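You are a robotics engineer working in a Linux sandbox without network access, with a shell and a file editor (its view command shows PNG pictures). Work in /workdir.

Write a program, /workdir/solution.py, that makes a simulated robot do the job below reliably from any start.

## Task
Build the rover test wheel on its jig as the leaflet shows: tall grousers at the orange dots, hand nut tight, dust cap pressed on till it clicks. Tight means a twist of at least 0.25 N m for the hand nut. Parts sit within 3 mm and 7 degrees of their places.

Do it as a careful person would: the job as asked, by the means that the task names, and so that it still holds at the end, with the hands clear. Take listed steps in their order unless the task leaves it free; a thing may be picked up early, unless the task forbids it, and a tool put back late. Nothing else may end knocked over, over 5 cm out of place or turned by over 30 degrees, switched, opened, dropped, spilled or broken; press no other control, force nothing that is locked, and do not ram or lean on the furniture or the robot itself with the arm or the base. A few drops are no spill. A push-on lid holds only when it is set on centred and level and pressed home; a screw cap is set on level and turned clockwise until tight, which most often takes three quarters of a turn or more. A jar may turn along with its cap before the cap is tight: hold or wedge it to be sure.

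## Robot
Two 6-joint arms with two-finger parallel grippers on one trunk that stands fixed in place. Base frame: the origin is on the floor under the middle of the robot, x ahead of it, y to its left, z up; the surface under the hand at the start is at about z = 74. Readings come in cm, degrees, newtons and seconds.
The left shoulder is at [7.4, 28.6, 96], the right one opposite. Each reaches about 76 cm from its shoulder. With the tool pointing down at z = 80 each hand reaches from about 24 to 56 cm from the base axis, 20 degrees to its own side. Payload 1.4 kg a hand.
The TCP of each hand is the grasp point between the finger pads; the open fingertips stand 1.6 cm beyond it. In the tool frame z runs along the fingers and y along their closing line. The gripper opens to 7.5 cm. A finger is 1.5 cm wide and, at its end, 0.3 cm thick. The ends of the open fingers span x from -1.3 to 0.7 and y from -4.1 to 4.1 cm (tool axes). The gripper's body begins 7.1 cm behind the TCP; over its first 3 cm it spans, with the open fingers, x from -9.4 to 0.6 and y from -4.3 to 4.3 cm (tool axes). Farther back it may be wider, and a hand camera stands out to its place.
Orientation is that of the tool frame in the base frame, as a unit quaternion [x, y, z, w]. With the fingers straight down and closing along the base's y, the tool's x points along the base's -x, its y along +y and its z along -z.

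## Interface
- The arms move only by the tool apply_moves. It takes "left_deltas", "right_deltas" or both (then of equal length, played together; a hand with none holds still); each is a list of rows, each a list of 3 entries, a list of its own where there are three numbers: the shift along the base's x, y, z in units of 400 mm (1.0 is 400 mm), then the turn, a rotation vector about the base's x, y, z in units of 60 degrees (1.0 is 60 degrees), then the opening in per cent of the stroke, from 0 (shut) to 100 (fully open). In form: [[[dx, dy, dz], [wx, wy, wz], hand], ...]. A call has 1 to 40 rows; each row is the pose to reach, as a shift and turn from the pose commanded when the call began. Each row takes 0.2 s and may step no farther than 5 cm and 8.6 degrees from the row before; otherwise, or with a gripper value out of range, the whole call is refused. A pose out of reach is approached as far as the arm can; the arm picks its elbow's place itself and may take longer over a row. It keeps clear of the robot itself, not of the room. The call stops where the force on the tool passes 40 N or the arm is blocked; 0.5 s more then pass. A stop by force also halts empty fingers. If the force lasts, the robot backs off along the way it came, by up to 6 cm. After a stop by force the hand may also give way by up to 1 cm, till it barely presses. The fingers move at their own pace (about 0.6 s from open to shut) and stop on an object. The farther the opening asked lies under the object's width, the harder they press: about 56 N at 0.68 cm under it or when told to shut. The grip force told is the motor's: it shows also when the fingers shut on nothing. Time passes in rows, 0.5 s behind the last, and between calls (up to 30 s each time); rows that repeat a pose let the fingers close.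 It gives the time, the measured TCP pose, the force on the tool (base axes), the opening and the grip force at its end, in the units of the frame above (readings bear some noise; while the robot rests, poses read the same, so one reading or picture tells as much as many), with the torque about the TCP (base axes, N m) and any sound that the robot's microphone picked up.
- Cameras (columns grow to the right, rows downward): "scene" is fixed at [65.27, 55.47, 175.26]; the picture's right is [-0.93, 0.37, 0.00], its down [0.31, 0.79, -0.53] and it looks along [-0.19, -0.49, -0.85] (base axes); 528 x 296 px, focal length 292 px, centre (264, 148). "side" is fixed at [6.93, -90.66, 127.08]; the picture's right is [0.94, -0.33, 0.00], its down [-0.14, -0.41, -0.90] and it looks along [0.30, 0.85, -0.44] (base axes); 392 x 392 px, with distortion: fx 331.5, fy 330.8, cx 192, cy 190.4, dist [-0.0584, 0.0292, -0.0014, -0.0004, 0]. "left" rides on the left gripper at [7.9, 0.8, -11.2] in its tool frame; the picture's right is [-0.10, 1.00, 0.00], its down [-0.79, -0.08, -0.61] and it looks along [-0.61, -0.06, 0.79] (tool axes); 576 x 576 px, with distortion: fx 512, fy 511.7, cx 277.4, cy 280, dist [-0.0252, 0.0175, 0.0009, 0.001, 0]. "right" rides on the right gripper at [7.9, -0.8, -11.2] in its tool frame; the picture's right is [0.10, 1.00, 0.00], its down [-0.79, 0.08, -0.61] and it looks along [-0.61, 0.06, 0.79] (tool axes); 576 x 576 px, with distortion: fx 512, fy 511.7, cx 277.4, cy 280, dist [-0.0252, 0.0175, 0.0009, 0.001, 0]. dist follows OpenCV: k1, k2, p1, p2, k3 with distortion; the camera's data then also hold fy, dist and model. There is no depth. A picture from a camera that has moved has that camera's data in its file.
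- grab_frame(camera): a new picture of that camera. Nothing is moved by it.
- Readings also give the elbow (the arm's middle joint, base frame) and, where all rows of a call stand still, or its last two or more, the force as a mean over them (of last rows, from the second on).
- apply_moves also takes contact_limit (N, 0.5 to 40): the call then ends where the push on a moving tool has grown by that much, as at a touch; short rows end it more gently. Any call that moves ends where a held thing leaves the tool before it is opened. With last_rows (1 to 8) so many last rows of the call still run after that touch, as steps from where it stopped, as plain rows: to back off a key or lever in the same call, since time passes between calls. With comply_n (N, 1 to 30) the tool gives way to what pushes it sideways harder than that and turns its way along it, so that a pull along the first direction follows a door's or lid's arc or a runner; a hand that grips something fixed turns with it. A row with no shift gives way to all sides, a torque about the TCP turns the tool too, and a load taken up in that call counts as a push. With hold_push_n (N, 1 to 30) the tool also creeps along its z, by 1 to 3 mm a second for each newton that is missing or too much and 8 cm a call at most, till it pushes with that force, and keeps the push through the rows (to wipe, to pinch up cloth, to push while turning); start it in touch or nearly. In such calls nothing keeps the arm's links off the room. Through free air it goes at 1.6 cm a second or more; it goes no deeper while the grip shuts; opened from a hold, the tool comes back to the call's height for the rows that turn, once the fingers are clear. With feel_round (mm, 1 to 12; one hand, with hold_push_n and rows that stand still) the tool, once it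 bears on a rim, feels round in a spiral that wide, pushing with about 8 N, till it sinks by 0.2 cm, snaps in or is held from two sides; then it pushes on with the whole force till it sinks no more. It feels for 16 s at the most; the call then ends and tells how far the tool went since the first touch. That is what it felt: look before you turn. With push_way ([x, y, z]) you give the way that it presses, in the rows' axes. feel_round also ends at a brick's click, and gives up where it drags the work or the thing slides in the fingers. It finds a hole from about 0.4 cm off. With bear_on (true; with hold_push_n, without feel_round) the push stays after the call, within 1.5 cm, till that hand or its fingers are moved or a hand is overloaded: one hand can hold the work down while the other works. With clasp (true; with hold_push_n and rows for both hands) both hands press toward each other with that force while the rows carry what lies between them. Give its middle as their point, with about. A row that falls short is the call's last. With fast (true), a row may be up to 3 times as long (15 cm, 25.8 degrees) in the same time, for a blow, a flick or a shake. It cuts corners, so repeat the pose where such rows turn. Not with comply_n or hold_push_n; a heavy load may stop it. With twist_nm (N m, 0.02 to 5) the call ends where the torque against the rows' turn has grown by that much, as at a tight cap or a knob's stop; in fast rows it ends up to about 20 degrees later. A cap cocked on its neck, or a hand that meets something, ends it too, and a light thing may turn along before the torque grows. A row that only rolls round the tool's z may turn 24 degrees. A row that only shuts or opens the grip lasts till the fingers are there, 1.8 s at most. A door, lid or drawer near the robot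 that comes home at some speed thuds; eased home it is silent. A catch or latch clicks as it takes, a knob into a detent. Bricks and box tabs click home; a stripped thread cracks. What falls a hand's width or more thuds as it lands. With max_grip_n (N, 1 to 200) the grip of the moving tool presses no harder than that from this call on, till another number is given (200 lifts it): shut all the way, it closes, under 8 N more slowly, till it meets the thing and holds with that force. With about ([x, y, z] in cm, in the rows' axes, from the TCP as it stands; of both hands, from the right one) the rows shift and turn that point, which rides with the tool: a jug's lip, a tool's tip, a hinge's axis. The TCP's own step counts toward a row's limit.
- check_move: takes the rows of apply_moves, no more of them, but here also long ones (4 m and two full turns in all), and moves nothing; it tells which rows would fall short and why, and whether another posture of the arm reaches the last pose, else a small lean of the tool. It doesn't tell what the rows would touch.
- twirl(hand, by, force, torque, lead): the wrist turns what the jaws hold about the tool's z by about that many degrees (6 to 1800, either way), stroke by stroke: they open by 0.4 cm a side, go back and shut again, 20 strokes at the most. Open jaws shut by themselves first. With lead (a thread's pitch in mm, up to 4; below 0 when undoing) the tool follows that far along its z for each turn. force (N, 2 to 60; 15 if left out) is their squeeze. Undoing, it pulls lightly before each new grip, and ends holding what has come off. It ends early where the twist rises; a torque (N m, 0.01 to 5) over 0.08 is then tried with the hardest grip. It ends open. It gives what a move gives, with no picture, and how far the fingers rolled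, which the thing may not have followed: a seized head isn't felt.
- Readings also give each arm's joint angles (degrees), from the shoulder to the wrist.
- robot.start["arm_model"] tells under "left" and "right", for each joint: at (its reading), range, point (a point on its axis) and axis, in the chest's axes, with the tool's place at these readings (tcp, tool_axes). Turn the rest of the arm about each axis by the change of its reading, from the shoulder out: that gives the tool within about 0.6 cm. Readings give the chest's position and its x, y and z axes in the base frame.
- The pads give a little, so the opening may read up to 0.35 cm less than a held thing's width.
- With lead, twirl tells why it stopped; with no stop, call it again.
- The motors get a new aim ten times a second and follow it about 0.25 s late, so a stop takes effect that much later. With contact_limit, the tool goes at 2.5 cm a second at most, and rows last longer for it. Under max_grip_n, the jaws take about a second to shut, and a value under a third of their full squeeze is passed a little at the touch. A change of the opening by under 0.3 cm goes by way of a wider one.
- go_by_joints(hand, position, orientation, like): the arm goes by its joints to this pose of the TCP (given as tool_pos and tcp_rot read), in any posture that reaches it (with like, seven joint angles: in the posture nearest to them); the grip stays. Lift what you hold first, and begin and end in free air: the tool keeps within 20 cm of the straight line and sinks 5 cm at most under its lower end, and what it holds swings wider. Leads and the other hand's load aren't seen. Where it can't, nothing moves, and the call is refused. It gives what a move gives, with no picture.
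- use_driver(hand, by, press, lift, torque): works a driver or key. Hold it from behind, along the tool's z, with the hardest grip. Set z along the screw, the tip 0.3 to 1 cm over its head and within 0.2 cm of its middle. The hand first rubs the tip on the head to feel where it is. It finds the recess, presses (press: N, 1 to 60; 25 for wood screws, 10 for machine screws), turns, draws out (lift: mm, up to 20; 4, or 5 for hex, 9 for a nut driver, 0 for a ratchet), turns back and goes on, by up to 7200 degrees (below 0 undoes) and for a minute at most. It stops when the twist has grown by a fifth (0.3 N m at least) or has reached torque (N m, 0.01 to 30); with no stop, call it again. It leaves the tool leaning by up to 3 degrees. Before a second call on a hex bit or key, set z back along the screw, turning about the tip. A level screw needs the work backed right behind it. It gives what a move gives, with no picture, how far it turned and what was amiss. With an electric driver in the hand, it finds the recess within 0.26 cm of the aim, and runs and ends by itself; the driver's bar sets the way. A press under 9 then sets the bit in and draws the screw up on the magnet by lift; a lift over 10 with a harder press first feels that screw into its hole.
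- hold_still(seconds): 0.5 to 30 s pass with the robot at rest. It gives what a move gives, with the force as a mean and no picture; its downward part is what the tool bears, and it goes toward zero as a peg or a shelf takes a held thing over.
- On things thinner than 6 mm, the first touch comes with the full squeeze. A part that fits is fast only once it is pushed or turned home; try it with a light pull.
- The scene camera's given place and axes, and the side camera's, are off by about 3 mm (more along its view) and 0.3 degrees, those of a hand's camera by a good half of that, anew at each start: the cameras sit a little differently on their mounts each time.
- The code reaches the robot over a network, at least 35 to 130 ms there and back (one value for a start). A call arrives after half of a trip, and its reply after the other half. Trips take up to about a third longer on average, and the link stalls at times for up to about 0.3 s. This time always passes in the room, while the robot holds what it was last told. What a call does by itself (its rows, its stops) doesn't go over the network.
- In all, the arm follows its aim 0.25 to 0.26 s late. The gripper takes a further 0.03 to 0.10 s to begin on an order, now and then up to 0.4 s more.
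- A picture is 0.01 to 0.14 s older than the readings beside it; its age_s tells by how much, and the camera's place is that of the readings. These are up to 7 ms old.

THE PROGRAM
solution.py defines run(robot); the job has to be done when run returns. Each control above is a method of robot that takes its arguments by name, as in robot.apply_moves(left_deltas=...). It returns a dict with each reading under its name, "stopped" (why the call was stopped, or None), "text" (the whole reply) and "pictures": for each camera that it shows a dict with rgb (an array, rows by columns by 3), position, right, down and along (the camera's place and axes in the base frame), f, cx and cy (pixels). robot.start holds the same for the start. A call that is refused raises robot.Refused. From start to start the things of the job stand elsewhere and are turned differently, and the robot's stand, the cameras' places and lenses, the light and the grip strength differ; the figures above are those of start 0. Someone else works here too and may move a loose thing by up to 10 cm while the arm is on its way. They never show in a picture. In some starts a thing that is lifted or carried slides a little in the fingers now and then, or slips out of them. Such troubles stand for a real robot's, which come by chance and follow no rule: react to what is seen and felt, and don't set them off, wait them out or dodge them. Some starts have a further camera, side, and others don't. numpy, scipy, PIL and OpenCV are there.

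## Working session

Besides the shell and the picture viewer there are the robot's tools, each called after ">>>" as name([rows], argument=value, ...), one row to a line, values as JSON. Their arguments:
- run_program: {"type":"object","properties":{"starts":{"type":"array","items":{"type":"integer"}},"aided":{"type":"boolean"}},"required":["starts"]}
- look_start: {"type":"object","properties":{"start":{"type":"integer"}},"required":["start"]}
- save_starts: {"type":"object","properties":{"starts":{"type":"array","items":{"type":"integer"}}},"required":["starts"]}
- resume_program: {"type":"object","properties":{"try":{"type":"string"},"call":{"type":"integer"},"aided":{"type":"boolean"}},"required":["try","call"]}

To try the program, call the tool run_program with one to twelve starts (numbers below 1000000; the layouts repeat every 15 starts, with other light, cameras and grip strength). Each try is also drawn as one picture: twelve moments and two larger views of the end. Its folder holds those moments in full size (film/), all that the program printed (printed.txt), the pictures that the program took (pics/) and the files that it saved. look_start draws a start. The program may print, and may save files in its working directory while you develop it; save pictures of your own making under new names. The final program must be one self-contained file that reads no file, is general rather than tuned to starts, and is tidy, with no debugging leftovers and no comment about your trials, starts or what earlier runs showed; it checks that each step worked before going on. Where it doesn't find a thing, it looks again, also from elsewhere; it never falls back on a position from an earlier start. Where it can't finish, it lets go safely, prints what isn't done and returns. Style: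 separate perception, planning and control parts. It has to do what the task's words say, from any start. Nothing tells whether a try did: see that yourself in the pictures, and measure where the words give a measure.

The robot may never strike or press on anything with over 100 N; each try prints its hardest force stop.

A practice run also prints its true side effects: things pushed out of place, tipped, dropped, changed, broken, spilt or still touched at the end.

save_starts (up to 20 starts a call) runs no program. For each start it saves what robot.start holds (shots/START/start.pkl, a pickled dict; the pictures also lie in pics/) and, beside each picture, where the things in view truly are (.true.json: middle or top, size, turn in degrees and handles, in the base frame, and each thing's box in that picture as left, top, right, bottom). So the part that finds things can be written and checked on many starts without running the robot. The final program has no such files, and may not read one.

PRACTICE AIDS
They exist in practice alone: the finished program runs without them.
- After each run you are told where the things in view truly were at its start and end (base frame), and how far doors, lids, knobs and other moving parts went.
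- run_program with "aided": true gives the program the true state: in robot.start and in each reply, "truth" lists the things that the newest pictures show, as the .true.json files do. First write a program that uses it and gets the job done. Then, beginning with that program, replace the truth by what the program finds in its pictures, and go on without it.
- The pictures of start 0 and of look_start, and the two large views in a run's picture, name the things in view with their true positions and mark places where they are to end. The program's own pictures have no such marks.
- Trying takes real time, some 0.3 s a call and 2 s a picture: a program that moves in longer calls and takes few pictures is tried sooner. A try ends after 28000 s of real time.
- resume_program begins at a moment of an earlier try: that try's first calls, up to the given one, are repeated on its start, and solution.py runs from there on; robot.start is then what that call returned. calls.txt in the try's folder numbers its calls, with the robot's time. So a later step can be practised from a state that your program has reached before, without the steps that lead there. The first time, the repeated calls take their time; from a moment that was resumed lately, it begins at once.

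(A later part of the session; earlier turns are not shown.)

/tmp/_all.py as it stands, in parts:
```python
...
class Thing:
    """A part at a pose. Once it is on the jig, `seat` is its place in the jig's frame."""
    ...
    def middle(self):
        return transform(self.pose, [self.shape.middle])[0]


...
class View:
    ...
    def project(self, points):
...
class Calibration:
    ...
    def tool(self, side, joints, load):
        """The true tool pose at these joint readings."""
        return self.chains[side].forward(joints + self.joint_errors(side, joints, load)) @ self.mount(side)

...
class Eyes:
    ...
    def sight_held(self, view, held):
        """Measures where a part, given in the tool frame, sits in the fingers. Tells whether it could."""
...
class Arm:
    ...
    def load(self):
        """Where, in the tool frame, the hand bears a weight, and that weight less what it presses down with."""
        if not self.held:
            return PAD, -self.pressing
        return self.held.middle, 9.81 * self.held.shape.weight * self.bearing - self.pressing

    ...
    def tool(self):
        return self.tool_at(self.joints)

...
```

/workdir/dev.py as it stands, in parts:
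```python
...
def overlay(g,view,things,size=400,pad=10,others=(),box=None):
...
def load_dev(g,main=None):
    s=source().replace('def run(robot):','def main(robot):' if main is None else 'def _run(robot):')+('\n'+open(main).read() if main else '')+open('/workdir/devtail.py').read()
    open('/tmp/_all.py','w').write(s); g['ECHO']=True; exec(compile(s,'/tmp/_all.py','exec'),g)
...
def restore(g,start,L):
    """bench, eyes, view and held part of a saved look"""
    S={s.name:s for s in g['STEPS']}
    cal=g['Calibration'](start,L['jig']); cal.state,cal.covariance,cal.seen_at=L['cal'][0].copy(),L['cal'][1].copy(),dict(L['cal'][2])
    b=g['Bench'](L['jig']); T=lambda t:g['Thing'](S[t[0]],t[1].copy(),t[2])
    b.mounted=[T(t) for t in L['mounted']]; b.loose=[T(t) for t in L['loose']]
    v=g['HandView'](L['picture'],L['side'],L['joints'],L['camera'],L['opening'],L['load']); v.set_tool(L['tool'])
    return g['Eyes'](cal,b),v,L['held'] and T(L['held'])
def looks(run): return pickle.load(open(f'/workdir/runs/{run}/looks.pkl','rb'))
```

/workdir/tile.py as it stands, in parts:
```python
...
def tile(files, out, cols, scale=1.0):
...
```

>>> run_program(starts=[0,1,2,4], aided=true)

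```text
start 0: the program ran to its end; ended at 570 s after 266 calls; force stops 0; side effects: none; picture: runs/014_start0/film.png
truly, at the start (base frame, cm): hub spacer middle [29.5, -0.6, 75.8], turned -131.0 degrees; wheel drum middle [46.6, 38.4, 78.0], turned -111.0 degrees; tall grouser middle [26.5, 8.8, 77.8], turned -94.0 degrees; short grouser middle [32.4, -12.1, 77.8], turned 113.0 degrees; tall grouser middle [35.7, 17.1, 77.8], turned 169.0 degrees; short grouser middle [32.6, -19.2, 77.8], turned -139.0 degrees; tall grouser middle [23.0, 22.8, 76.8], turned 69.0 degrees; short grouser middle [29.7, -22.8, 77.8], turned -180.0 degrees; tall grouser middle [31.6, 25.6, 77.8], turned -67.0 degrees; short grouser middle [24.0, -26.2, 77.8], turned -171.0 degrees; tall grouser middle [32.3, 33.1, 77.8], turned -7.0 degrees; short grouser middle [32.9, -37.7, 77.8], turned -88.0 degrees; wheel cover middle [47.0, -36.3, 75.8], turned -90.0 degrees; thick washer middle [53.0, -20.3, 76.3], turned -90.0 degrees; hand nut middle [41.3, -20.1, 75.9], turned 11.0 degrees; dust cap middle [38.0, 11.7, 75.8], turned 94.0 degrees
truly, at the end (base frame, cm): hub spacer middle [45.4, -1.7, 79.8], turned -158.0 degrees; wheel drum middle [45.5, -1.8, 80.6], turned -162.0 degrees; tall grouser middle [48.4, -10.8, 80.7], turned -72.0 degrees; short grouser middle [52.8, 3.5, 80.7], turned 36.0 degrees; tall grouser middle [48.5, 7.2, 80.7], turned 72.0 degrees; short grouser middle [36.5, -1.7, 80.7], turned 179.0 degrees; tall grouser middle [37.9, 3.9, 80.7], turned 144.0 degrees; short grouser middle [29.7, -22.8, 77.8], turned -180.0 degrees; tall grouser middle [37.8, -7.2, 80.7], turned -146.0 degrees; short grouser middle [42.7, -10.3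, 80.7], turned -108.0 degrees; tall grouser middle [55.0, -1.8, 80.7], turned 0.0 degrees; short grouser middle [52.8, -7.1, 80.7], turned -36.0 degrees; wheel cover middle [47.0, -36.3, 75.8], turned -90.0 degrees; thick washer middle [53.0, -20.3, 76.3], turned -90.0 degrees; hand nut middle [41.3, -20.1, 75.9], turned 11.0 degrees; dust cap middle [38.0, 11.7, 75.8], turned 94.0 degrees
Traceback (most recent call last):
  File "solution.py", line 2332, in run
    try: main(logged)
         ~~~~^^^^^^^^
  File "solution.py", line 2264, in main
    job.install(shape)
    ~~~~~~~~~~~^^^^^^^
  File "solution.py", line 2238, in install
    self.pick(move)
    ~~~~~~~~~^^^^^^
  File "solution.py", line 2327, in call
    snapshot(job); note('snap', len(LOG)); r = pick(job, move); snapshot(job); return r
                                               ~~~~^^^^^^^^^^^
  File "solution.py", line 2002, in pick
    raise Trouble(f"the {thing.shape.name} is not where it was")
<run_path>.Trouble: the short grouser is not where it was

start 1: the program ran to its end; ended at 522 s after 253 calls; force stops 0; side effects: none; picture: runs/014_start1/film.png
truly, at the start (base frame, cm): hub spacer middle [65.1, 22.5, 75.8], turned 98.0 degrees; wheel drum middle [49.8, 50.8, 78.0], turned 166.0 degrees; tall grouser middle [32.8, 19.5, 76.8], turned -86.0 degrees; short grouser middle [36.4, -2.8, 77.8], turned -18.0 degrees; tall grouser middle [39.2, 23.7, 77.8], turned -180.0 degrees; short grouser middle [37.6, -7.9, 77.8], turned 101.0 degrees; tall grouser middle [45.1, 25.8, 77.8], turned -75.0 degrees; short grouser middle [39.7, -12.8, 77.8], turned -180.0 degrees; tall grouser middle [43.8, 33.0, 77.8], turned -116.0 degrees; short grouser middle [31.0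, -21.5, 74.5], turned -70.0 degrees; tall grouser middle [34.7, 45.5, 77.8], turned -90.0 degrees; short grouser middle [40.6, -27.6, 77.8], turned 23.0 degrees; wheel cover middle [53.3, -33.7, 75.8], turned 99.0 degrees; thick washer middle [63.0, -10.3, 76.3], turned -90.0 degrees; hand nut middle [56.1, -14.8, 75.9], turned 18.0 degrees; dust cap middle [51.0, 22.7, 75.8], turned 172.0 degrees
truly, at the end (base frame, cm): hub spacer middle [55.5, 8.3, 79.8], turned 73.0 degrees; wheel drum middle [55.5, 8.2, 80.6], turned 127.0 degrees; tall grouser middle [65.0, 8.5, 80.7], turned 1.0 degrees; short grouser middle [52.5, 16.7, 80.7], turned 110.0 degrees; tall grouser middle [58.2, 17.3, 80.7], turned 73.0 degrees; short grouser middle [43.0, 10.0, 75.5], turned -47.0 degrees; tall grouser middle [48.0, 2.5, 80.7], turned -143.0 degrees; short grouser middle [53.0, -0.4, 80.7], turned -107.0 degrees; tall grouser middle [58.6, -0.7, 80.7], turned -71.0 degrees; short grouser middle [31.0, -21.5, 74.5], turned -70.0 degrees; tall grouser middle [47.7, 13.7, 80.7], turned 145.0 degrees; short grouser middle [40.6, -27.6, 77.8], turned 23.0 degrees; wheel cover middle [53.3, -33.7, 75.8], turned 99.0 degrees; thick washer middle [63.0, -10.3, 76.3], turned -90.0 degrees; hand nut middle [56.1, -14.8, 75.9], turned 18.0 degrees; dust cap middle [51.0, 22.7, 75.8], turned 172.0 degrees
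Traceback (most recent call last):
  File "solution.py", line 2332, in run
    try: main(logged)
         ~~~~^^^^^^^^
  File "solution.py", line 2264, in main
    job.install(shape)
    ~~~~~~~~~~~^^^^^^^
  File "solution.py", line 2238, in install
    self.pick(move)
    ~~~~~~~~~^^^^^^
  File "solution.py", line 2327, in call
    snapshot(job); note('snap', len(LOG)); r = pick(job, move); snapshot(job); return r
                                               ~~~~^^^^^^^^^^^
  File "solution.py", line 2006, in pick
    raise Trouble(f"the {thing.shape.name} has moved")
<run_path>.Trouble: the short grouser has moved

start 2: the program ran to its end; ended at 958 s after 431 calls; force stops 1, the hardest at 47 N; side effects: wheel board is still touched; wheel cap is still touched; picture: runs/014_start2/film.png
truly, at the start (base frame, cm): hub spacer middle [62.8, 8.4, 75.8], turned 105.0 degrees; wheel drum middle [54.7, 32.1, 78.0], turned 92.0 degrees; tall grouser middle [41.0, -2.5, 77.8], turned -68.0 degrees; short grouser middle [41.5, -9.8, 77.8], turned 28.0 degrees; tall grouser middle [35.1, 3.9, 77.8], turned 90.0 degrees; short grouser middle [46.9, -24.2, 77.8], turned 25.0 degrees; tall grouser middle [47.0, 10.2, 77.8], turned -31.0 degrees; short grouser middle [43.8, -28.3, 77.8], turned -111.0 degrees; tall grouser middle [47.0, 18.0, 77.8], turned -57.0 degrees; short grouser middle [34.4, -30.4, 77.8], turned -61.0 degrees; tall grouser middle [37.2, 23.9, 77.8], turned 85.0 degrees; short grouser middle [33.8, -38.9, 77.8], turned 163.0 degrees; wheel cover middle [57.5, -46.2, 75.8], turned -24.0 degrees; thick washer middle [63.0, -25.3, 76.3], turned -90.0 degrees; hand nut middle [53.4, -24.0, 75.9], turned 162.0 degrees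; dust cap middle [52.2, 16.7, 75.8], turned 107.0 degrees
truly, at the end (base frame, cm): hub spacer middle [55.6, -6.9, 79.8], turned 54.0 degrees; wheel drum middle [55.5, -6.8, 80.6], turned 52.0 degrees; tall grouser middle [58.1, -15.9, 80.7], turned -74.0 degrees; short grouser middle [53.0, 1.9, 80.7], turned 106.0 degrees; tall grouser middle [48.0, -1.0, 80.7], turned 142.0 degrees; short grouser middle [63.0, -1.8, 80.7], turned 34.0 degrees; tall grouser middle [58.7, 2.1, 80.7], turned 70.0 degrees; short grouser middle [62.6, -12.3, 80.7], turned -38.0 degrees; tall grouser middle [47.7, -12.1, 80.7], turned -146.0 degrees; short grouser middle [52.4, -15.3, 80.7], turned -110.0 degrees; tall grouser middle [65.0, -7.1, 80.7], turned -2.0 degrees; short grouser middle [46.5, -6.5, 80.7], turned 178.0 degrees; wheel cover middle [55.5, -6.8, 84.4], turned 53.0 degrees; thick washer middle [55.5, -6.7, 85.5], turned -64.0 degrees; hand nut middle [55.5, -6.8, 86.7], turned 113.0 degrees; dust cap middle [51.1, 16.9, 83.0], turned 110.0 degrees
^
  File "solution.py", line 2248, in install
    self.recover(move)
    ~~~~~~~~~~~~^^^^^^
  File "solution.py", line 2057, in recover
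    self.set_down(arm, move.grip, move.origin)
    ~~~~~~~~~~~~~^^^^^^^^^^^^^^^^^^^^^^^^^^^^^
  File "solution.py", line 2040, in set_down
    arm.go(arm.reachable(hover), onward=arm.straight(hover, rest, 0.5), trust=0.0)
    ~~~~~~^^^^^^^^^^^^^^^^^^^^^^^^^^^^^^^^^^^^^^^^^^^^^^^^^^^^^^^^^^^^^^^^^^^^^^^^
  File "solution.py", line 1827, in go
    self.follow(rows + list(onward), opening, trust)
    ~~~~~~~~~~~^^^^^^^^^^^^^^^^^^^^^^^^^^^^^^^^^^^^^
  File "solution.py", line 1815, in follow
    raise Stopped(f"the {self.side} arm was stopped: {stopped}")
<run_path>.Stopped: the left arm was stopped: stopped in row 4 (left hand): the force on the tool passed its limit at 47 N (the readings are from after the stop); the commanded pose is now the measured one

start 4: the program ran to its end; ended at 1101 s after 552 calls; force stops 0; side effects: wheel cap is still touched; picture: runs/014_start4/film.png
truly, at the start (base frame, cm): hub spacer middle [53.5, 18.9, 75.8], turned 67.0 degrees; wheel drum middle [41.3, 40.9, 78.0], turned 179.0 degrees; tall grouser middle [24.6, 7.4, 77.8], turned -51.0 degrees; short grouser middle [27.7, -5.3, 77.8], turned 20.0 degrees; tall grouser middle [25.9, 14.4, 77.8], turned -48.0 degrees; short grouser middle [25.2, -9.7, 77.8], turned 84.0 degrees; tall grouser middle [33.2, 20.9, 77.8], turned -7.0 degrees; short grouser middle [28.5, -21.6, 77.8], turned -79.0 degrees; tall grouser middle [28.5, 22.5, 77.8], turned -5.0 degrees; short grouser middle [37.5, -24.8, 77.8], turned -1.0 degrees; tall grouser middle [29.3, 38.4, 77.8], turned 103.0 degrees; short grouser middle [26.8, -37.5, 77.8], turned 100.0 degrees; wheel cover middle [43.0, -46.2, 75.8], turned -27.0 degrees; thick washer middle [53.0, -20.3,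 76.3], turned -90.0 degrees; hand nut middle [38.9, -17.5, 75.9], turned -31.0 degrees; dust cap middle [43.5, 14.0, 75.8], turned -154.0 degrees
truly, at the end (base frame, cm): hub spacer middle [45.5, -1.7, 79.8], turned 47.0 degrees; wheel drum middle [45.5, -1.8, 80.6], turned 124.0 degrees; short grouser middle [52.6, -7.3, 80.7], turned -38.0 degrees; tall grouser middle [37.7, -7.1, 80.7], turned -146.0 degrees; short grouser middle [43.0, 6.9, 80.7], turned 106.0 degrees; tall grouser middle [54.9, -2.0, 80.7], turned -2.0 degrees; short grouser middle [42.5, -10.3, 80.7], turned -110.0 degrees; tall grouser middle [38.0, 4.0, 80.7], turned 142.0 degrees; short grouser middle [52.9, 3.3, 80.7], turned 34.0 degrees; tall grouser middle [48.7, 7.1, 80.7], turned 70.0 degrees; short grouser middle [36.5, -1.5, 80.7], turned 178.0 degrees; wheel cover middle [45.5, -1.8, 84.4], turned 53.0 degrees; thick washer middle [45.4, -1.7, 85.5], turned -49.0 degrees; hand nut middle [45.5, -1.8, 86.7], turned -88.0 degrees; dust cap middle [41.0, 14.8, 77.8], turned -154.0 degrees; wheel kit board middle [41.0, -1.8, 75.2], turned -90.0 degrees
oes not click")
<run_path>.Trouble: the dust cap does not click

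During handling of the above exception, another exception occurred:

Traceback (most recent call last):
  File "solution.py", line 2332, in run
    try: main(logged)
         ~~~~^^^^^^^^
  File "solution.py", line 2264, in main
    job.install(shape)
    ~~~~~~~~~~~^^^^^^^
  File "solution.py", line 2248, in install
    self.recover(move)
    ~~~~~~~~~~~~^^^^^^
  File "solution.py", line 2057, in recover
    self.set_down(arm, move.grip, move.origin)
    ~~~~~~~~~~~~~^^^^^^^^^^^^^^^^^^^^^^^^^^^^^
  File "solution.py", line 2040, in set_down
    arm.go(arm.reachable(hover), onward=arm.straight(hover, rest, 0.5), trust=0.0)
           ~~~~~~~~~~~~~^^^^^^^
  File "solution.py", line 1747, in reachable
    raise Trouble(f"a pose is out of the {self.side} arm's reach")
<run_path>.Trouble: a pose is out of the right arm's reach
```

```bash
cd /workdir; ls runs | tail -6; cut -c1-190 runs/014_start0/notes.txt | grep -v holders | tail -75
```

```text
012_start6
013_start6
014_start0
014_start1
014_start2
014_start4
[187 t412 cpu81] snap 187
[190 t424 cpu81] pick left short grouser [ 24.03 -26.57  78.12] change [ 0.41  0.59  0.36 -0.27 -0.6   1.5 ] cost 0.78 seat
[192 t429 cpu82]  miss [0.03 0.01 0.07] width 2.01 2.10
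[194 t430 cpu82]   held 0.93 119.00 [-0.01 -0.19  0.19  0.49  0.88 -1.66]
[196 t435 cpu82]   held 0.81 104.00 [-0.   -0.05  0.02  0.2   0.06  0.38]
[196 t435 cpu82]   TRUE-mine [-0.05 -0.21 -0.05] z 86.80 tilt 1 cam [ 0.03  0.83 -0.56]
[196 t435 cpu82]   err [ 0.06 -0.12 -0.26  0.07  0.2   0.53] wheel drum
[198 t437 cpu82]   held 0.86 111.00 [ 0.    0.02 -0.01 -0.12  0.01  0.04]
[198 t437 cpu82]   TRUE-mine [-0.07 -0.24 -0.07] z 87.20 tilt 1 cam [ 0.04  0.83 -0.56]
[198 t437 cpu82]   err [ 0.15  0.04  0.13 -0.24 -0.14 -0.02] wheel drum
[199 t440 cpu82]   err [-0.12  0.08 -0.2  -0.08  0.27  0.31] wheel drum
[200 t442 cpu82]   err [ 0.04  0.05  0.41  0.11 -0.23  0.08] wheel drum
[201 t444 cpu82]  lower 4.40 [ 0.    0.16  0.05  0.21 -0.09 -0.  ]
[202 t446 cpu82]  lower 2.40 [ 0.02  0.16  0.14  0.36 -0.34  0.07]
[205 t448 cpu83]   seated short grouser (1.0, 41.0, array([-0.04,  0.02,  0.15, -0.01,  0.45,  0.03]))
[205 t448 cpu83]  STANDING 0.15
[205 t448 cpu83] snap 205
[207 t452 cpu84] pick left short grouser [ 32.85 -19.11  77.94] change [ 0.23  0.37  0.2  -0.22 -0.72 -1.57] cost 0.81 seat
[209 t457 cpu84]  miss [-0.06 -0.18  0.05] width 1.99 2.10
[211 t458 cpu84]   held 0.90 103.00 [ 0.02 -0.18  0.16 -0.56 -0.15 -0.41]
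[213 t462 cpu85]   held 0.94 109.00 [-0.01 -0.05  0.03  0.36 -0.06  0.15]
[213 t462 cpu85]   TRUE-mine [ 0.07 -0.18 -0.04] z 87.30 tilt 1 cam [ 0.05  0.77 -0.63]
[213 t462 cpu85]   err [-0.11 -0.11  0.23  0.3   0.07 -0.09] wheel drum
[215 t464 cpu85]   held 0.91 106.00 [ 0.    0.01 -0.   -0.01  0.01 -0.15]
[215 t464 cpu85]   TRUE-mine [ 0.07 -0.13 -0.01] z 87.00 tilt 0 cam [ 0.04  0.77 -0.64]
[215 t464 cpu85]   err [-0.1  -0.07 -0.08 -0.35  0.09 -0.18] wheel drum
[216 t467 cpu85]   err [ 0.04 -0.03 -0.12 -0.11 -0.37  0.06] wheel drum
[217 t469 cpu85]  lower 4.40 [-0.1  -0.05  0.93  0.26  0.42 -0.02]
[218 t475 cpu85]  FEEL (0.25, 0.5) [-0.01  0.1   0.02  0.2   0.18 -0.08]
[219 t476 cpu85]  lower 2.40 [ 0.04  0.18  0.01  0.16  0.07 -0.11]
[222 t478 cpu86]   seated short grouser (1.0, 46.0, array([ 0.02,  0.01,  0.04, -0.01,  0.38, -0.71]))
[222 t478 cpu86]  STANDING 0.04
[222 t478 cpu86] snap 222
[224 t484 cpu86] pick left short grouser [ 32.64 -11.67  77.98] change [-0.18 -0.08  0.26  0.58  0.45  0.46] cost 1.01 seat
[226 t489 cpu86]  miss [0.04 0.04 0.02] width 2.01 2.10
[228 t490 cpu86]   held 0.93 106.00 [-0.02  0.08  0.04  1.19  0.2   0.39]
[230 t495 cpu87]   held 0.93 108.00 [ 0.    0.06  0.03 -0.22  0.03 -0.46]
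[230 t495 cpu87]   TRUE-mine [0.03 0.22 0.09] z 87.20 tilt 1 cam [-0.04 -0.77 -0.63]
[230 t495 cpu87]   err [ 0.2   0.25  0.1  -0.08 -0.04  0.26] wheel drum
[232 t498 cpu87]   held 0.95 110.00 [ 0.    0.    0.   -0.03  0.01 -0.02]
[232 t498 cpu87]   TRUE-mine [0.   0.23 0.08] z 87.00 tilt 1 cam [-0.05 -0.77 -0.63]
[232 t498 cpu87]   err [ 0.06  0.01 -0.07 -0.12 -0.09 -0.08] wheel drum
[233 t500 cpu87]  lower 4.40 [-0.03 -0.05 -0.02 -0.27  0.    0.06]
[234 t501 cpu87]  lower 2.40 [-0.01 -0.06  0.15 -0.35  0.11 -0.02]
[237 t504 cpu88]   seated short grouser (0.98, 43.0, array([-0.04,  0.  , -0.04, -0.04,  0.6 ,  0.07]))
[237 t504 cpu88]  STANDING -0.04
[237 t504 cpu88] snap 237
[240 t515 cpu89] TROUBLE the short grouser is not where it was
[243 t520 cpu89] snap 243
[245 t525 cpu90] TROUBLE the short grouser is not where it was
[248 t531 cpu90] snap 248
[250 t536 cpu90] TROUBLE the short grouser is not where it was
[253 t542 cpu91] snap 253
[255 t547 cpu91] TROUBLE the short grouser is not where it was
[258 t553 cpu92] snap 258
[260 t558 cpu92] TROUBLE the short grouser is not where it was
[263 t564 cpu92] snap 263
[265 t568 cpu93] TROUBLE the short grouser is not where it was
[266 t570 cpu93] Traceback (most recent call last):
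  File "solution.py", line 2332, in run
    try: main(logged)
         ~~~~^^^^^^^^
  File "solution.py", line 2264, in main
    job.install(shape)
    ~~~~~~~~~~~^^^^^^^
  File "solution.py", line 2238, in install
    self.pick(move)
    ~~~~~~~~~^^^^^^
  File "solution.py", line 2327, in call
    snapshot(job); note('snap', len(LOG)); r = pick(job, move); snapshot(job); return r
                                               ~~~~^^^^^^^^^^^
  File "solution.py", line 2002, in pick
    raise Trouble(f"the {thing.shape.name} is not where it was")
<run_path>.Trouble: the short grouser is not where it was
```

```bash
cd /workdir; cat > brief.py <<'E'
import sys,re
for run in sys.argv[1:]:
    print('==',run); cur=''
    for l in open(f'/workdir/runs/{run}/notes.txt'):
        m=re.match(r'\[(\d+) t(\d+) cpu\d+\] +(.*)',l)
        if not m: continue
        k,t,s=m.groups(); s=re.sub(r'\s+',' ',s).replace('[ ','[')
        w=s.split()[0]
        if w=='pick':
            print(cur); p=s.split(); cur=f'{k} t{t} {p[1][0].upper()} {p[2]} {p[3][:3]} {p[-1]}'; last=None
        elif w=='TRUE-mine': last=s.split('z')[0][10:]+'cam'+s.split('cam')[1]
        elif w=='lower' and last: cur+=' T'+last; last=None
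        elif w=='FEEL': cur+=' FEEL'
        elif w=='STANDING': cur+=' st '+s.split()[1]
        elif w=='held' and float(s.split()[1])<0.7: cur+=' HELD?'+s.split()[1]
        elif w in('TROUBLE','STOP','SOUND'): cur+=f'\n   {k} '+s[:170]
    print(cur)
E
python brief.py 014_start0 014_start1 014_start2 014_start4 | cut -c1-200
```

```text
== 014_start0

55 t180 R hub spa seat T[-0.17 0.04 0.05] cam [0.93 0.06 -0.36] st -0.07
72 t209 L wheel dru seat T[-0. -0.02 -0.01] cam [-0.85 0.04 -0.53] st 0.00
89 t237 L tall gro seat T[-0.07 -0.15 -0.02] cam [0.05 0.7 -0.72] st -0.03
105 t267 R tall gro seat T[-0.05 -0.06 0.04] cam [-0.06 0.7 -0.71] st 0.02
123 t300 L tall gro seat T[-0.01 0.03 0.05] cam [-0.05 -0.69 -0.72] st 0.19
140 t330 L tall gro seat T[0. 0.04 0.15] cam [-0.05 -0.41 -0.91] st 0.21
157 t362 R tall gro seat T[-0.05 -0.11 0.01] cam [-0. 0.98 -0.19] st -0.05
174 t394 R short gro seat T[-0.05 -0.09 0.04] cam [-0.07 0.77 -0.64] st -0.11
190 t424 L short gro seat T[-0.07 -0.24 -0.07] cam [0.04 0.83 -0.56] st 0.15
207 t452 L short gro seat T[0.07 -0.13 -0.01] cam [0.04 0.77 -0.64] FEEL st 0.04
224 t484 L short gro seat T[0. 0.23 0.08] cam [-0.05 -0.77 -0.63] st -0.04
   240 TROUBLE the short grouser is not where it was
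   245 TROUBLE the short grouser is not where it was
   250 TROUBLE the short grouser is not where it was
   255 TROUBLE the short grouser is not where it was
   260 TROUBLE the short grouser is not where it was
   265 TROUBLE the short grouser is not where it was
== 014_start1

36 t98 L hub spa seat T[-0.22 0.14 0.08] cam [0.93 -0.04 -0.36] FEEL st -0.12
53 t131 L wheel dru seat T[-0.07 -0.13 -0.01] cam [-0.85 0.04 -0.52] st -0.00
68 t157 L tall gro seat T[-0. -0.06 0. ] cam [0.05 0.68 -0.73] FEEL FEEL T[-0.06 -0.05 0.07] cam [0.05 0.68 -0.73] st 0.13
92 t206 L tall gro seat T[0.01 0.02 0.01] cam [-0.62 0.06 -0.78] st 0.02
111 t242 L tall gro seat T[0.05 0.11 0.08] cam [-0.06 -0.77 -0.64] st 0.02
127 t270 L tall gro seat T[-0.06 -0.12 -0.11] cam [-0.03 0.98 -0.2 ] FEEL FEEL T[-0.08 0. -0.09] cam [-0.06 0.98 -0.19] st 0.11
152 t322 L tall gro seat T[-0.23 0. 0.04] cam [0.91 -0.05 -0.4 ] st -0.13
174 t363 L short gro seat T[-0.02 -0.25 0.07] cam [0.08 0.83 -0.55] st 0.22
189 t389 L short gro seat T[0.01 0.24 0.18] cam [-0.04 -0.7 -0.71] st -0.25
204 t415 L short gro seat T[-0.08 0.07 0.08] cam [-0.65 0.03 -0.76] FEEL FEEL HELD?0.69 T[0.39 -0.1 0.29] cam [-0.67 0.04 -0.74]
   226 SOUND ['heard: thud'] st None
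234 t476 L short gro seat
   234 TROUBLE the short grouser has moved
238 t488 R short gro seat
   238 TROUBLE the short grouser has moved
242 t499 L short gro seat
   242 TROUBLE the short grouser has moved
245 t504 L short gro seat
   245 TROUBLE the short grouser has moved
248 t509 L short gro seat
   248 TROUBLE the short grouser has moved
252 t521 R short gro seat
   252 TROUBLE the short grouser has moved
== 014_start2

36 t98 L hub spa seat HELD?0.69 T[-0.18 -0.03 0.07] cam [0.97 -0.07 -0.21] st -0.08
56 t139 L wheel dru seat T[0.03 0.03 -0.05] cam [-0.93 0.05 -0.37] st -0.00
72 t171 R tall gro seat T[0.03 -0.14 0.03] cam [-0.07 0.77 -0.63] st -0.01
87 t195 R tall gro seat T[-0.03 0.03 0.03] cam [0.06 -0.69 -0.72] st -0.06
105 t228 L tall gro seat T[-0.03 -0.02 -0.12] cam [0.05 0.89 -0.45] st 0.03
121 t257 L tall gro seat T[-0.06 0.08 -0. ] cam [-0.06 -0.9 -0.43] st 0.07
138 t291 R tall gro seat T[-0.09 -0.06 -0.02] cam [0.95 0.1 -0.3 ] st -0.18
157 t324 R short gro seat T[0.01 -0.12 0.05] cam [-0.09 0.69 -0.72] FEEL st -0.13
174 t356 R short gro seat T[0.25 0.03 0.16] cam [-0.78 -0.09 -0.62] FEEL st 0.14
193 t393 R short gro seat T[-0.01 -0.15 0.04] cam [-0.07 0.9 -0.42] st -0.15
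210 t426 L short gro seat T[0.04 0.27 0.12] cam [-0.07 -0.84 -0.53] st 0.15
226 t454 L short gro seat T[0.04 0.21 -0.02] cam [-0.06 -0.98 -0.17] st 0.10
242 t482 R wheel cov seat T[0.03 0.05 0. ] cam [0.46 0.74 -0.5 ] st -0.00
257 t508 R washer [62 seat T[-0.01 0.01 -0.11] cam [0.82 0.06 -0.57] st 0.06
272 t531 R hand nut seat T[-0.01 0. -0.03] cam [0.88 0.07 -0.47]
   348 STOP stopped in row 19 (right hand): the held thing left the tool; the commanded pose is now the measured one []
   350 TROUBLE the right arm was stopped: stopped in row 19 (right hand): the held thing left the tool; the commanded pose is now the measured one
   355 STOP stopped in row 4 (right hand): the torque grew by the amount asked; the commanded pose is now the measured one [] st 0.09
364 t824 L dust cap seat
   370 TROUBLE a pose is out of the left arm's reach HELD?0.65
379 t850 L dust cap seat HELD?0.62 HELD?0.64 T[-0.91 0.01 -0.22] cam [0.94 -0.05 0.33] FEEL FEEL HELD?0.69 T[-0.84 -0. -0.11] cam [0.95 -0.04 0.3 ] FEEL FEEL HELD?0.66 HELD?0.60 T[-0.88 0.05 -0.14] ca
   413 STOP stopped in row 3 (left hand): the arm was blocked; the commanded pose is now the measured one []
   415 STOP stopped in row 8 (left hand): the arm was blocked; the commanded pose is now the measured one []
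   417 STOP stopped in row 10 (left hand): the arm was blocked; the commanded pose is now the measured one []
   419 STOP stopped in row 12 (left hand): the arm was blocked; the commanded pose is now the measured one []
   421 STOP stopped in row 13 (left hand): the arm was blocked; the commanded pose is now the measured one []
   423 STOP stopped in row 14 (left hand): the arm was blocked; the commanded pose is now the measured one []
   425 STOP stopped in row 14 (left hand): the arm was blocked; the commanded pose is now the measured one []
   427 TROUBLE the dust cap does not click HELD?0.53
   431 STOP stopped in row 4 (left hand): the force on the tool passed its limit at 47 N (the readings are from after the stop); the commanded pose is now the measured one []
== 014_start4

36 t98 L hub spa seat T[-0.24 0.05 0.06] cam [0.93 -0.05 -0.36] st -0.06
54 t135 L wheel dru seat T[0.03 0.04 -0.03] cam [-0.85 0.03 -0.52] st 0.00
69 t161 L tall gro seat T[-0.09 0.01 0.09] cam [-0.05 -0.7 -0.71] st 0.07
89 t199 R tall gro seat T[-0.08 -0.06 0.04] cam [-0.05 0.69 -0.72] st 0.03
103 t226 L tall gro seat T[-0.03 -0.21 -0.13] cam [0.03 0.69 -0.72] st -0.11
118 t250 L tall gro seat T[-0.01 0.09 0.12] cam [-0.04 -0.61 -0.79] st 0.21
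138 t292 R tall gro seat T[0.01 -0.15 0.08] cam [0.1 0.97 -0.24] st 0.02
159 t334 L short gro seat
   163 TROUBLE a pose is out of the left arm's reach
173 t361 R short gro seat T[-0.04 -0.2 0.09] cam [-0.07 0.69 -0.72] st -0.04
188 t384 R short gro seat T[-0.03 0.14 0.05] cam [0.08 -0.69 -0.72] st 0.08
207 t416 R short gro seat T[-0.07 0.01 0.08] cam [-0.06 0.77 -0.64] st -0.21
224 t444 R short gro seat T[-0.14 0.11 0.02] cam [0.87 0.04 -0.5 ] st 0.06
246 t487 L short gro seat T[0. 0.05 -0.02] cam [-0.66 0.05 -0.75] st 0.08
262 t516 R wheel cov seat HELD?0.69 T[-0.02 0.12 -0.02] cam [0.42 0.69 -0.59] st 0.00
277 t541 R washer [53 seat T[0.04 0.11 -0.02] cam [0.81 0.05 -0.58] st 0.05
292 t562 R hand nut seat
   297 STOP stopped in row 1 (right hand): the held thing left the tool; the commanded pose is now the measured one []
   297 TROUBLE the right arm was stopped: stopped in row 1 (right hand): the held thing left the tool; the commanded pose is now the measured one
303 t584 L hand nut seat T[-0.04 -0.03 -0.05] cam [0.81 -0.04 -0.59]
   369 STOP stopped in row 16 (right hand): the held thing left the tool; the commanded pose is now the measured one []
   371 TROUBLE the right arm was stopped: stopped in row 16 (right hand): the held thing left the tool; the commanded pose is now the measured one
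   379 STOP stopped in row 13 (right hand): the held thing left the tool; the commanded pose is now the measured one []
   381 TROUBLE the right arm was stopped: stopped in row 13 (right hand): the held thing left the tool; the commanded pose is now the measured one
   386 STOP stopped in row 17 (right hand): the held thing left the tool; the commanded pose is now the measured one []
   388 TROUBLE the right arm was stopped: stopped in row 17 (right hand): the held thing left the tool; the commanded pose is now the measured one
   388 TROUBLE the right arm was stopped: stopped in row 17 (right hand): the held thing left the tool; the commanded pose is now the measured one
392 t872 L dust cap seat
   396 TROUBLE a pose is out of the left arm's reach
405 t892 L dust cap seat HELD?0.69 T[-0.45 0.03 0.32] cam [0.83 -0.05 -0.56] FEEL
   420 SOUND ['heard: snap']
   432 STOP stopped in row 3 (left hand): the arm was blocked; the commanded pose is now the measured one []
   434 TROUBLE the dust cap does not click
   435 SOUND ['heard: pop']
443 t941 L dust cap seat T[-0.47 -0.02 0.38] cam [0.82 -0.04 -0.57]
   472 STOP stopped in row 3 (left hand): the arm was blocked; the commanded pose is now the measured one []
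   474 TROUBLE the dust cap does not click
483 t992 L dust cap seat HELD?0.62 HELD?0.56 T[-0.38 0.07 0.26] cam [0.86 -0.05 -0.52]
   501 STOP stopped in row 3 (left hand): the arm was blocked; the commanded pose is now the measured one []
   503 STOP stopped in row 12 (left hand): the arm was blocked; the commanded pose is now the measured one []
   505 STOP stopped in row 14 (left hand): the arm was blocked; the commanded pose is now the measured one []
   507 STOP stopped in row 16 (left hand): the arm was blocked; the commanded pose is now the measured one []
   509 STOP stopped in row 17 (left hand): the arm was blocked; the commanded pose is now the measured one []
   511 TROUBLE the dust cap does not click
521 t1056 R dust cap seat HELD?0.68 HELD?0.69 T[-0.42 0.07 0.19] cam [0.92 0.06 -0.38]
   541 STOP stopped in row 3 (right hand): the arm was blocked; the commanded pose is now the measured one []
   543 STOP stopped in row 14 (right hand): the arm was blocked; the commanded pose is now the measured one []
   545 STOP stopped in row 16 (right hand): the arm was blocked; the commanded pose is now the measured one []
   547 STOP stopped in row 18 (right hand): the arm was blocked; the commanded pose is now the measured one []
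   549 TROUBLE the dust cap does not click
```

```bash
cd /workdir; sed -n '/^\[292 /,/^\[445 /p' runs/014_start4/notes.txt | grep -v holders | sed 's/ cpu[0-9]*//; s/  */ /g' | cut -c1-150
```

```text
[292 t562] pick right hand nut [ 39.03 -17.59 75.93] change [-0.1 -0.09 -0.08 -0.04 0.27 -0. ] cost 0.19 seat
[294 t567] miss [-0.02 -0.09 0.08] width 3.86 3.93
[296 t568] held 0.98 162.00 [ 0.22 0.01 -0.67 -0.47 -0.64 0.35]
[297 t570] STOP stopped in row 1 (right hand): the held thing left the tool; the commanded pose is now the measured one []
[297 t570] TROUBLE the right arm was stopped: stopped in row 1 (right hand): the held thing left the tool; the commanded pose is now the measured one
[300 t575] snap 300
[303 t584] pick left hand nut [ 38.86 -16.75 76.21] change [ 0.09 -0.08 0.19 -0.62 0.22 -0. ] cost 0.15 seat
[305 t589] miss [0.35 0.03 0.39] width 3.80 3.93
[307 t590] held 0.95 150.00 [ 0.11 -0.02 0.15 -0.15 0.22 0.07]
[309 t595] held 0.92 146.00 [-0.04 0. 0.02 -0. 0.31 0.01]
[309 t595] TRUE-mine [-0.09 -0. -0.06] z 90.80 tilt 0 cam [ 0.81 -0.05 -0.58]
[309 t595] err [ 0.09 -0.14 0.41 -0.14 -0.18 -0.1 ] wheel cover
[311 t597] held 0.93 147.00 [ 0.01 -0. -0.01 -0.03 -0.07 0.17]
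[311 t597] TRUE-mine [-0.04 -0.03 -0.05] z 90.20 tilt 0 cam [ 0.81 -0.04 -0.59]
[311 t597] err [-0.03 -0.04 -0.2 0.2 0.04 0.24] wheel cover
[312 t599] lower 1.80 [ 0.05 0.02 -0. 0.08 0.02 0.27]
[313 t600] lower 1.05 [ 0.09 -0.07 0.03 0.09 0. 0.23]
[318 t614] seated hand nut (0.84, 156.0, array([ 0.05, -0.11, 1.01, 0.24, -0.12, -0.46]))
[318 t614] screw right 106.00 -34.00 157.50 1.01
[321 t623] stroke 1.01 0.08 [ 0.26 -0.16 12.08] 26.80
[324 t636] stroke 0.95 0.15 [ 0.19 -0.12 11.67] 23.00
[327 t648] stroke 0.89 0.14 [ 0.18 -0.1 11.77] 26.40
[330 t661] stroke 0.83 0.14 [ 0.27 -0.22 11.61] 26.30
[333 t674] stroke 0.78 0.12 [ 0.2 -0.13 11.47] 25.80
[336 t685] stroke 0.72 0.06 [ 0.09 -0.03 11.6 ] 23.40
[339 t696] stroke 0.66 0.10 [ 0.26 -0.17 11.57] 23.30
[342 t708] stroke 0.60 0.07 [ 0.17 -0.09 11.42] 26.10
[345 t720] stroke 0.54 0.15 [ 0.27 -0.19 11.37] 22.70
[348 t733] stroke 0.48 0.10 [ 0.24 -0.16 11.36] 26.10
[351 t744] stroke 0.43 0.12 [ 0.19 -0.13 11.19] 23.30
[354 t756] stroke 0.37 0.04 [ 0.22 -0.15 11.27] 23.00
[357 t766] stroke 0.31 0.09 [ 0.18 -0.13 11.09] 26.10
[360 t781] stroke 0.25 0.11 [ 0.21 -0.18 11.24] 26.50
[363 t792] stroke 0.19 0.18 [ 0.2 -0.1 11.04] 26.30
[366 t805] stroke 0.13 0.21 [ 0.2 -0.1 10.99] 25.90
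[369 t815] STOP stopped in row 16 (right hand): the held thing left the tool; the commanded pose is now the measured one []
[371 t817] TROUBLE the right arm was stopped: stopped in row 16 (right hand): the held thing left the tool; the commanded pose is now the measured one
[373 t822] seated hand nut (0.66, 116.0, array([ 0.07, -0.12, 0.1 , 0.37, -0.13, 0.24]))
[373 t822] screw right 106.00 -34.00 157.50 0.10
[376 t832] stroke 0.10 0.37 [ 0.13 -0.09 10.66] 25.20
[379 t842] STOP stopped in row 13 (right hand): the held thing left the tool; the commanded pose is now the measured one []
[381 t844] TROUBLE the right arm was stopped: stopped in row 13 (right hand): the held thing left the tool; the commanded pose is now the measured one
[383 t850] seated hand nut (0.67, 120.0, array([ 0.07, -0.13, 0.1 , 0.32, -0.07, -0.88]))
[383 t850] screw right 106.00 -34.00 157.50 0.10
[386 t859] STOP stopped in row 17 (right hand): the held thing left the tool; the commanded pose is now the measured one []
[388 t862] TROUBLE the right arm was stopped: stopped in row 17 (right hand): the held thing left the tool; the commanded pose is now the measured one
[388 t862] TROUBLE the right arm was stopped: stopped in row 17 (right hand): the held thing left the tool; the commanded pose is now the measured one
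[389 t863] snap 389
[392 t872] pick left dust cap [43.86 13.92 75.73] change [-0.09 0.23 -0.11 0.2 0.11 0. ] cost 0.70 seat
[394 t876] miss [ 0.1 -0.16 0.04] width 1.86 1.99
[396 t877] held 0.77 46.00 [ 0.95 -0.03 -0.37 -0.3 -9.83 0.22]
[396 t877] TROUBLE a pose is out of the left arm's reach
[399 t883] held 0.78 49.00 [-0. -0.04 -0. -0.14 0.86 0. ]
[400 t886] set down [ 0.04 0.09 -0.24 -0.06 -0.18 -0.35]
[403 t889] snap 403
[405 t892] pick left dust cap [43.39 14.29 75.74] change [-0.6 0.11 0.24 0.05 0.18 0. ] cost 1.16 seat
[407 t896] miss [0.44 0.05 0.14] width 1.86 1.99
[409 t897] held 0.86 60.00 [ 0.5 -0.04 -0.36 -1.01 0.52 0.78]
[411 t902] held 0.69 48.00 [-0.08 0.01 0.03 0.57 2.33 -0.51]
[411 t902] TRUE-mine [-0.5 0.05 0.3 ] z 90.90 tilt 1 cam [ 0.81 -0.05 -0.58]
[411 t902] err [ 0.09 -0.15 0.25 0.51 1.86 -0.56] wheel cover
[413 t904] held 0.80 56.00 [-0.06 -0.02 0.04 -1.05 0.99 0.69]
[413 t904] TRUE-mine [-0.45 0.03 0.32] z 90.30 tilt 2 cam [ 0.83 -0.05 -0.56]
[413 t904] err [-0.17 -0.11 -0.37 -1.1 1.36 0.55] wheel cover
[414 t907] err [-0.05 0.01 -0.14 0.01 0.2 -0.05] wheel cover
[415 t909] lower -0.10 [ 0.07 0.06 0.81 -0.14 -0.28 -0.1 ]
[416 t914] FEEL (0.25, 0.5) [ 0.33 -0.02 0.18 -0.1 -0.39 0.26]
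[418 t917] press 6 False [ 0.4 -0.12 12.76] 0.55 [-2.4, 2.6, 4.0]
[419 t917] TRUE-mine [-0.49 0.21 0.19] z 88.80 tilt 4 cam [ 0.81 -0.25 -0.53]
[420 t918] SOUND ['heard: snap']
[420 t918] press 10 False [ 0.35 -0.19 12.7 ] 0.49 [-5.9, 5.1, 5.6]
[421 t918] TRUE-mine [-0.45 0.18 0.15] z 88.70 tilt 4 cam [ 0.81 -0.26 -0.53]
[422 t919] press 14 False [ 0.36 -0.15 12.74] 0.54 [-1.2, 1.2, 12.0]
[423 t919] TRUE-mine [-0.46 0.14 0.11] z 88.70 tilt 4 cam [ 0.81 -0.26 -0.53]
[424 t920] press 18 False [ 0.36 -0.15 12.82] 0.57 [2.2, -3.6, 18.0]
[425 t920] TRUE-mine [-0.45 0.14 0.03] z 88.70 tilt 4 cam [ 0.81 -0.26 -0.53]
[426 t922] press 22 False [ 0.25 -0.15 12.71] 0.12 [-0.7, 1.0, 20.5]
[427 t922] TRUE-mine [-0.36 0.14 0.14] z 88.70 tilt 4 cam [ 0.8 -0.25 -0.54]
[428 t923] press 26 False [ 0.25 -0.04 12.66] 0.24 [0.8, -1.2, 24.0]
[429 t923] TRUE-mine [-0.35 0.04 0.19] z 88.70 tilt 3 cam [ 0.8 -0.25 -0.54]
[430 t924] press 30 False [ 0.22 -0.02 12.23] 0.54 [-1.1, 0.6, 25.1]
[431 t924] TRUE-mine [-0.33 0.02 0.62] z 88.70 tilt 3 cam [ 0.8 -0.25 -0.55]
[432 t926] STOP stopped in row 3 (left hand): the arm was blocked; the commanded pose is now the measured one []
[432 t926] press 34 False [ 0.3 -0.19 12.48] 0.31 [2.3, -2.7, 4.1]
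[433 t926] TRUE-mine [-0.41 0.18 0.37] z 88.70 tilt 3 cam [ 0.8 -0.25 -0.54]
[434 t927] TROUBLE the dust cap does not click
[435 t928] SOUND ['heard: pop']
[437 t932] held 0.85 60.00 [ 0.03 0.01 -0.05 0.13 -0.72 -0.23]
[438 t935] set down [ 0.13 0. -0.3 -0.06 -0.28 0.01]
[441 t938] snap 441
[443 t941] pick left dust cap [43.08 14.54 75.72] change [-0.5 0.12 0.28 0.08 0.28 0. ] cost 1.30 seat
[445 t945] miss [0.14 0.13 0.07] width 1.86 1.99
```

```bash
cd /workdir; cat looks.py show.py; cat shots/4/pics/000_scene.true.json | python -c "
import json,sys
for t in json.load(sys.stdin)['things']:
    if 'cap' in t['name'] or 'nut' in t['name'] or 'short' in t['name'] or 'spacer' in t['name']: print(t)" | cut -c1-330 | head -12
```

```text
import dev,sys,warnings,pickle,copy
warnings.simplefilter('ignore')
# looks.py RUN : replays the run with its own solution.py and saves the state at each picture as plain data
RUN=sys.argv[1]
ECHO=True; exec(compile(open(f'runs/{RUN}/solution.py').read(),'sol','exec')); note=lambda *a:None
rep=dev.Replay(RUN); OUT=[]; JOB=[]
init=Job.__init__
def ini(s,robot): JOB.append(s); init(s,robot)
Job.__init__=ini
pic=Link.picture; LAST={}
def picture(s,c): LAST['p']=pic(s,c); return LAST['p']
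Link.picture=picture
look=Arm.look
def lk(s):
    v=look(s); b=JOB[0].bench
    th=lambda t:(t.shape.name,t.pose.copy(),t.seat)
    OUT.append(dict(k=rep.k,picture=LAST['p'],side=s.side,joints=v.joints,camera=v.camera,opening=v.opening,load=v.load,tool=v.tool,
        held=s.held and th(s.held),mounted=[th(t) for t in b.mounted],loose=[th(t) for t in b.loose],jig=b.jig.pose.copy(),
        cal=(s.calibration.state.copy(),s.calibration.covariance.copy(),dict(s.calibration.seen_at)),truth=s.link.readings.get('truth')))
    return v
Arm.look=lk
try: main(rep)
except (dev.Done,Trouble): pass
pickle.dump((rep.start,OUT),open(f'runs/{RUN}/looks.pkl','wb')); print(RUN,len(OUT))
import dev,sys,tile,warnings
warnings.simplefilter('ignore')
# show.py RUN call,call,... : replays with the run's own solution.py and overlays at the looks
RUN=sys.argv[1]; ks=eval(sys.argv[2]+','); half=int(sys.argv[3]) if len(sys.argv)>3 else 160
import os
src=open(f'runs/{RUN}/solution.py').read() if os.path.exists(f'runs/{RUN}/solution.py') else open('solution.py').read()
ECHO=True; exec(compile(src,'sol','exec')); note=lambda *a:None
rep=dev.Replay(RUN,max(ks)); ims=[]; sw=Eyes.sight_wheel; SAVE={}
def sight(s,view,held=(),sw=sw):
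    r=sw(s,view,held)
    if rep.k in ks:
        c=view.project(held[0].middle[None])[0]-(0,half*.3) if held else (288,200)
        ims.append(dev.overlay(globals(),view,[*held,*([r] if r else [])],size=600,box=(*c,half),others=held))
    return r
Eyes.sight_wheel=sight
try: main(rep)
except dev.Done: pass
tile.tile(ims,'v/a.png',min(3,len(ims)),1)
{'name': 'hub spacer', 'centre': [53.5, 18.9, 75.8], 'size': [5.0, 5.0, 1.6], 'yaw': 67.0, 'tilt': 0, 'foot_top_z': [75.0, 76.6], 'box': [244, 211, 260, 226]}
{'name': 'short grouser', 'centre': [27.7, -5.3, 77.8], 'size': [2.1, 1.4, 5.6], 'yaw': 20.0, 'tilt': 0, 'foot_top_z': [75.0, 80.5], 'box': [284, 137, 289, 151]}
{'name': 'short grouser', 'centre': [25.2, -9.7, 77.8], 'size': [2.1, 1.4, 5.6], 'yaw': 84.0, 'tilt': 0, 'foot_top_z': [75.0, 80.5], 'box': [283, 129, 288, 140]}
{'name': 'short grouser', 'centre': [28.5, -21.6, 77.8], 'size': [2.1, 1.4, 5.6], 'yaw': -79.0, 'tilt': 0, 'foot_top_z': [75.0, 80.5], 'box': [263, 115, 268, 128]}
{'name': 'short grouser', 'centre': [37.5, -24.8, 77.8], 'size': [2.1, 1.4, 5.6], 'yaw': -1.0, 'tilt': 0, 'foot_top_z': [75.0, 80.5], 'box': [239, 116, 245, 129]}
{'name': 'short grouser', 'centre': [26.8, -37.5, 77.8], 'size': [2.1, 1.4, 5.6], 'yaw': 100.0, 'tilt': 0, 'foot_top_z': [75.0, 80.5], 'box': [250, 93, 254, 105]}
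{'name': 'hand nut', 'centre': [38.9, -17.5, 75.9], 'size': [4.0, 4.0, 1.9], 'yaw': -31.0, 'tilt': 0, 'foot_top_z': [75.0, 76.9], 'box': [241, 133, 251, 142]}
{'name': 'dust cap', 'centre': [43.5, 14.0, 75.8], 'size': [2.0, 2.0, 1.7], 'yaw': -154.0, 'tilt': 0, 'foot_top_z': [75.0, 76.7], 'box': [269, 194, 275, 201]}
```

```bash
cd /workdir; (python looks.py 014_start4; python looks.py 014_start0) > /tmp/l1.txt 2>&1 & cd /workdir; (python looks.py 014_start2; python looks.py 014_start1) > /tmp/l2.txt 2>&1; wait; tail -n3 /tmp/l1.txt /tmp/l2.txt; cat tile.py
```

```text
==> /tmp/l1.txt <==
014_start4 155
014_start0 90

==> /tmp/l2.txt <==
014_start2 116
014_start1 82
import sys, cv2, numpy as np
def tile(files, out, cols, scale=1.0):
    ims=[cv2.imread(f) if isinstance(f,str) else f for f in files]
    ims=[cv2.resize(i,None,fx=scale,fy=scale,interpolation=cv2.INTER_CUBIC if scale>1 else cv2.INTER_AREA) for i in ims]
    h=max(i.shape[0] for i in ims); w=max(i.shape[1] for i in ims)
    rows=(len(ims)+cols-1)//cols
    o=np.zeros((rows*h,cols*w,3),np.uint8)
    for k,i in enumerate(ims):
        o[(k//cols)*h:(k//cols)*h+i.shape[0],(k%cols)*w:(k%cols)*w+i.shape[1]]=i
    cv2.imwrite(out,o)
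if __name__=='__main__':
    tile(sys.argv[4:],sys.argv[1],int(sys.argv[2]),float(sys.argv[3]))
```

```bash
cd /workdir; cat > held.py <<'E'
# held.py half RUN:call,call ... : overlays of the held fit
import dev,sys,tile,warnings; warnings.simplefilter('ignore')
dev.load_dev(globals()); half=int(sys.argv[1]); ims=[]
for a in sys.argv[2:]:
    run,ks=a.split(':'); st,LL=dev.looks(run)
    for L in LL:
        if L['k'] in eval(ks+','):
            e,v,h=dev.restore(globals(),st,L); e.sight_held(v,h); t=Thing(h.shape,v.tool@h.pose)
            c=v.project(t.middle[None])[0]
            im=dev.overlay(globals(),v,[t],size=500,box=(*c,half)); ims.append(im)
tile.tile(ims,'v/a.png',min(3,len(ims)),1)
E
python held.py 55 014_start4:396,409,413,425 014_start2:370,385
```

```text
[0 t0 cpu1]   held 0.77 46.00 [ 0.95 -0.03 -0.37 -0.3  -9.83  0.22]
[0 t0 cpu1]   held 0.86 60.00 [ 0.5  -0.04 -0.36 -1.01  0.52  0.78]
[0 t0 cpu1]   held 0.80 56.00 [-0.06 -0.02  0.04 -1.05  0.99  0.69]
[0 t0 cpu2]   held 0.58 43.00 [ -0.13   0.02   0.12  -0.01 -10.44  -0.5 ]
[0 t0 cpu2]   held 0.73 45.00 [  0.64  -0.05  -0.09  -0.02 -14.4   -0.05]
[0 t0 cpu2]   held 0.62 32.00 [ 0.37 -0.03  0.13  0.32  4.24 -0.26]
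```

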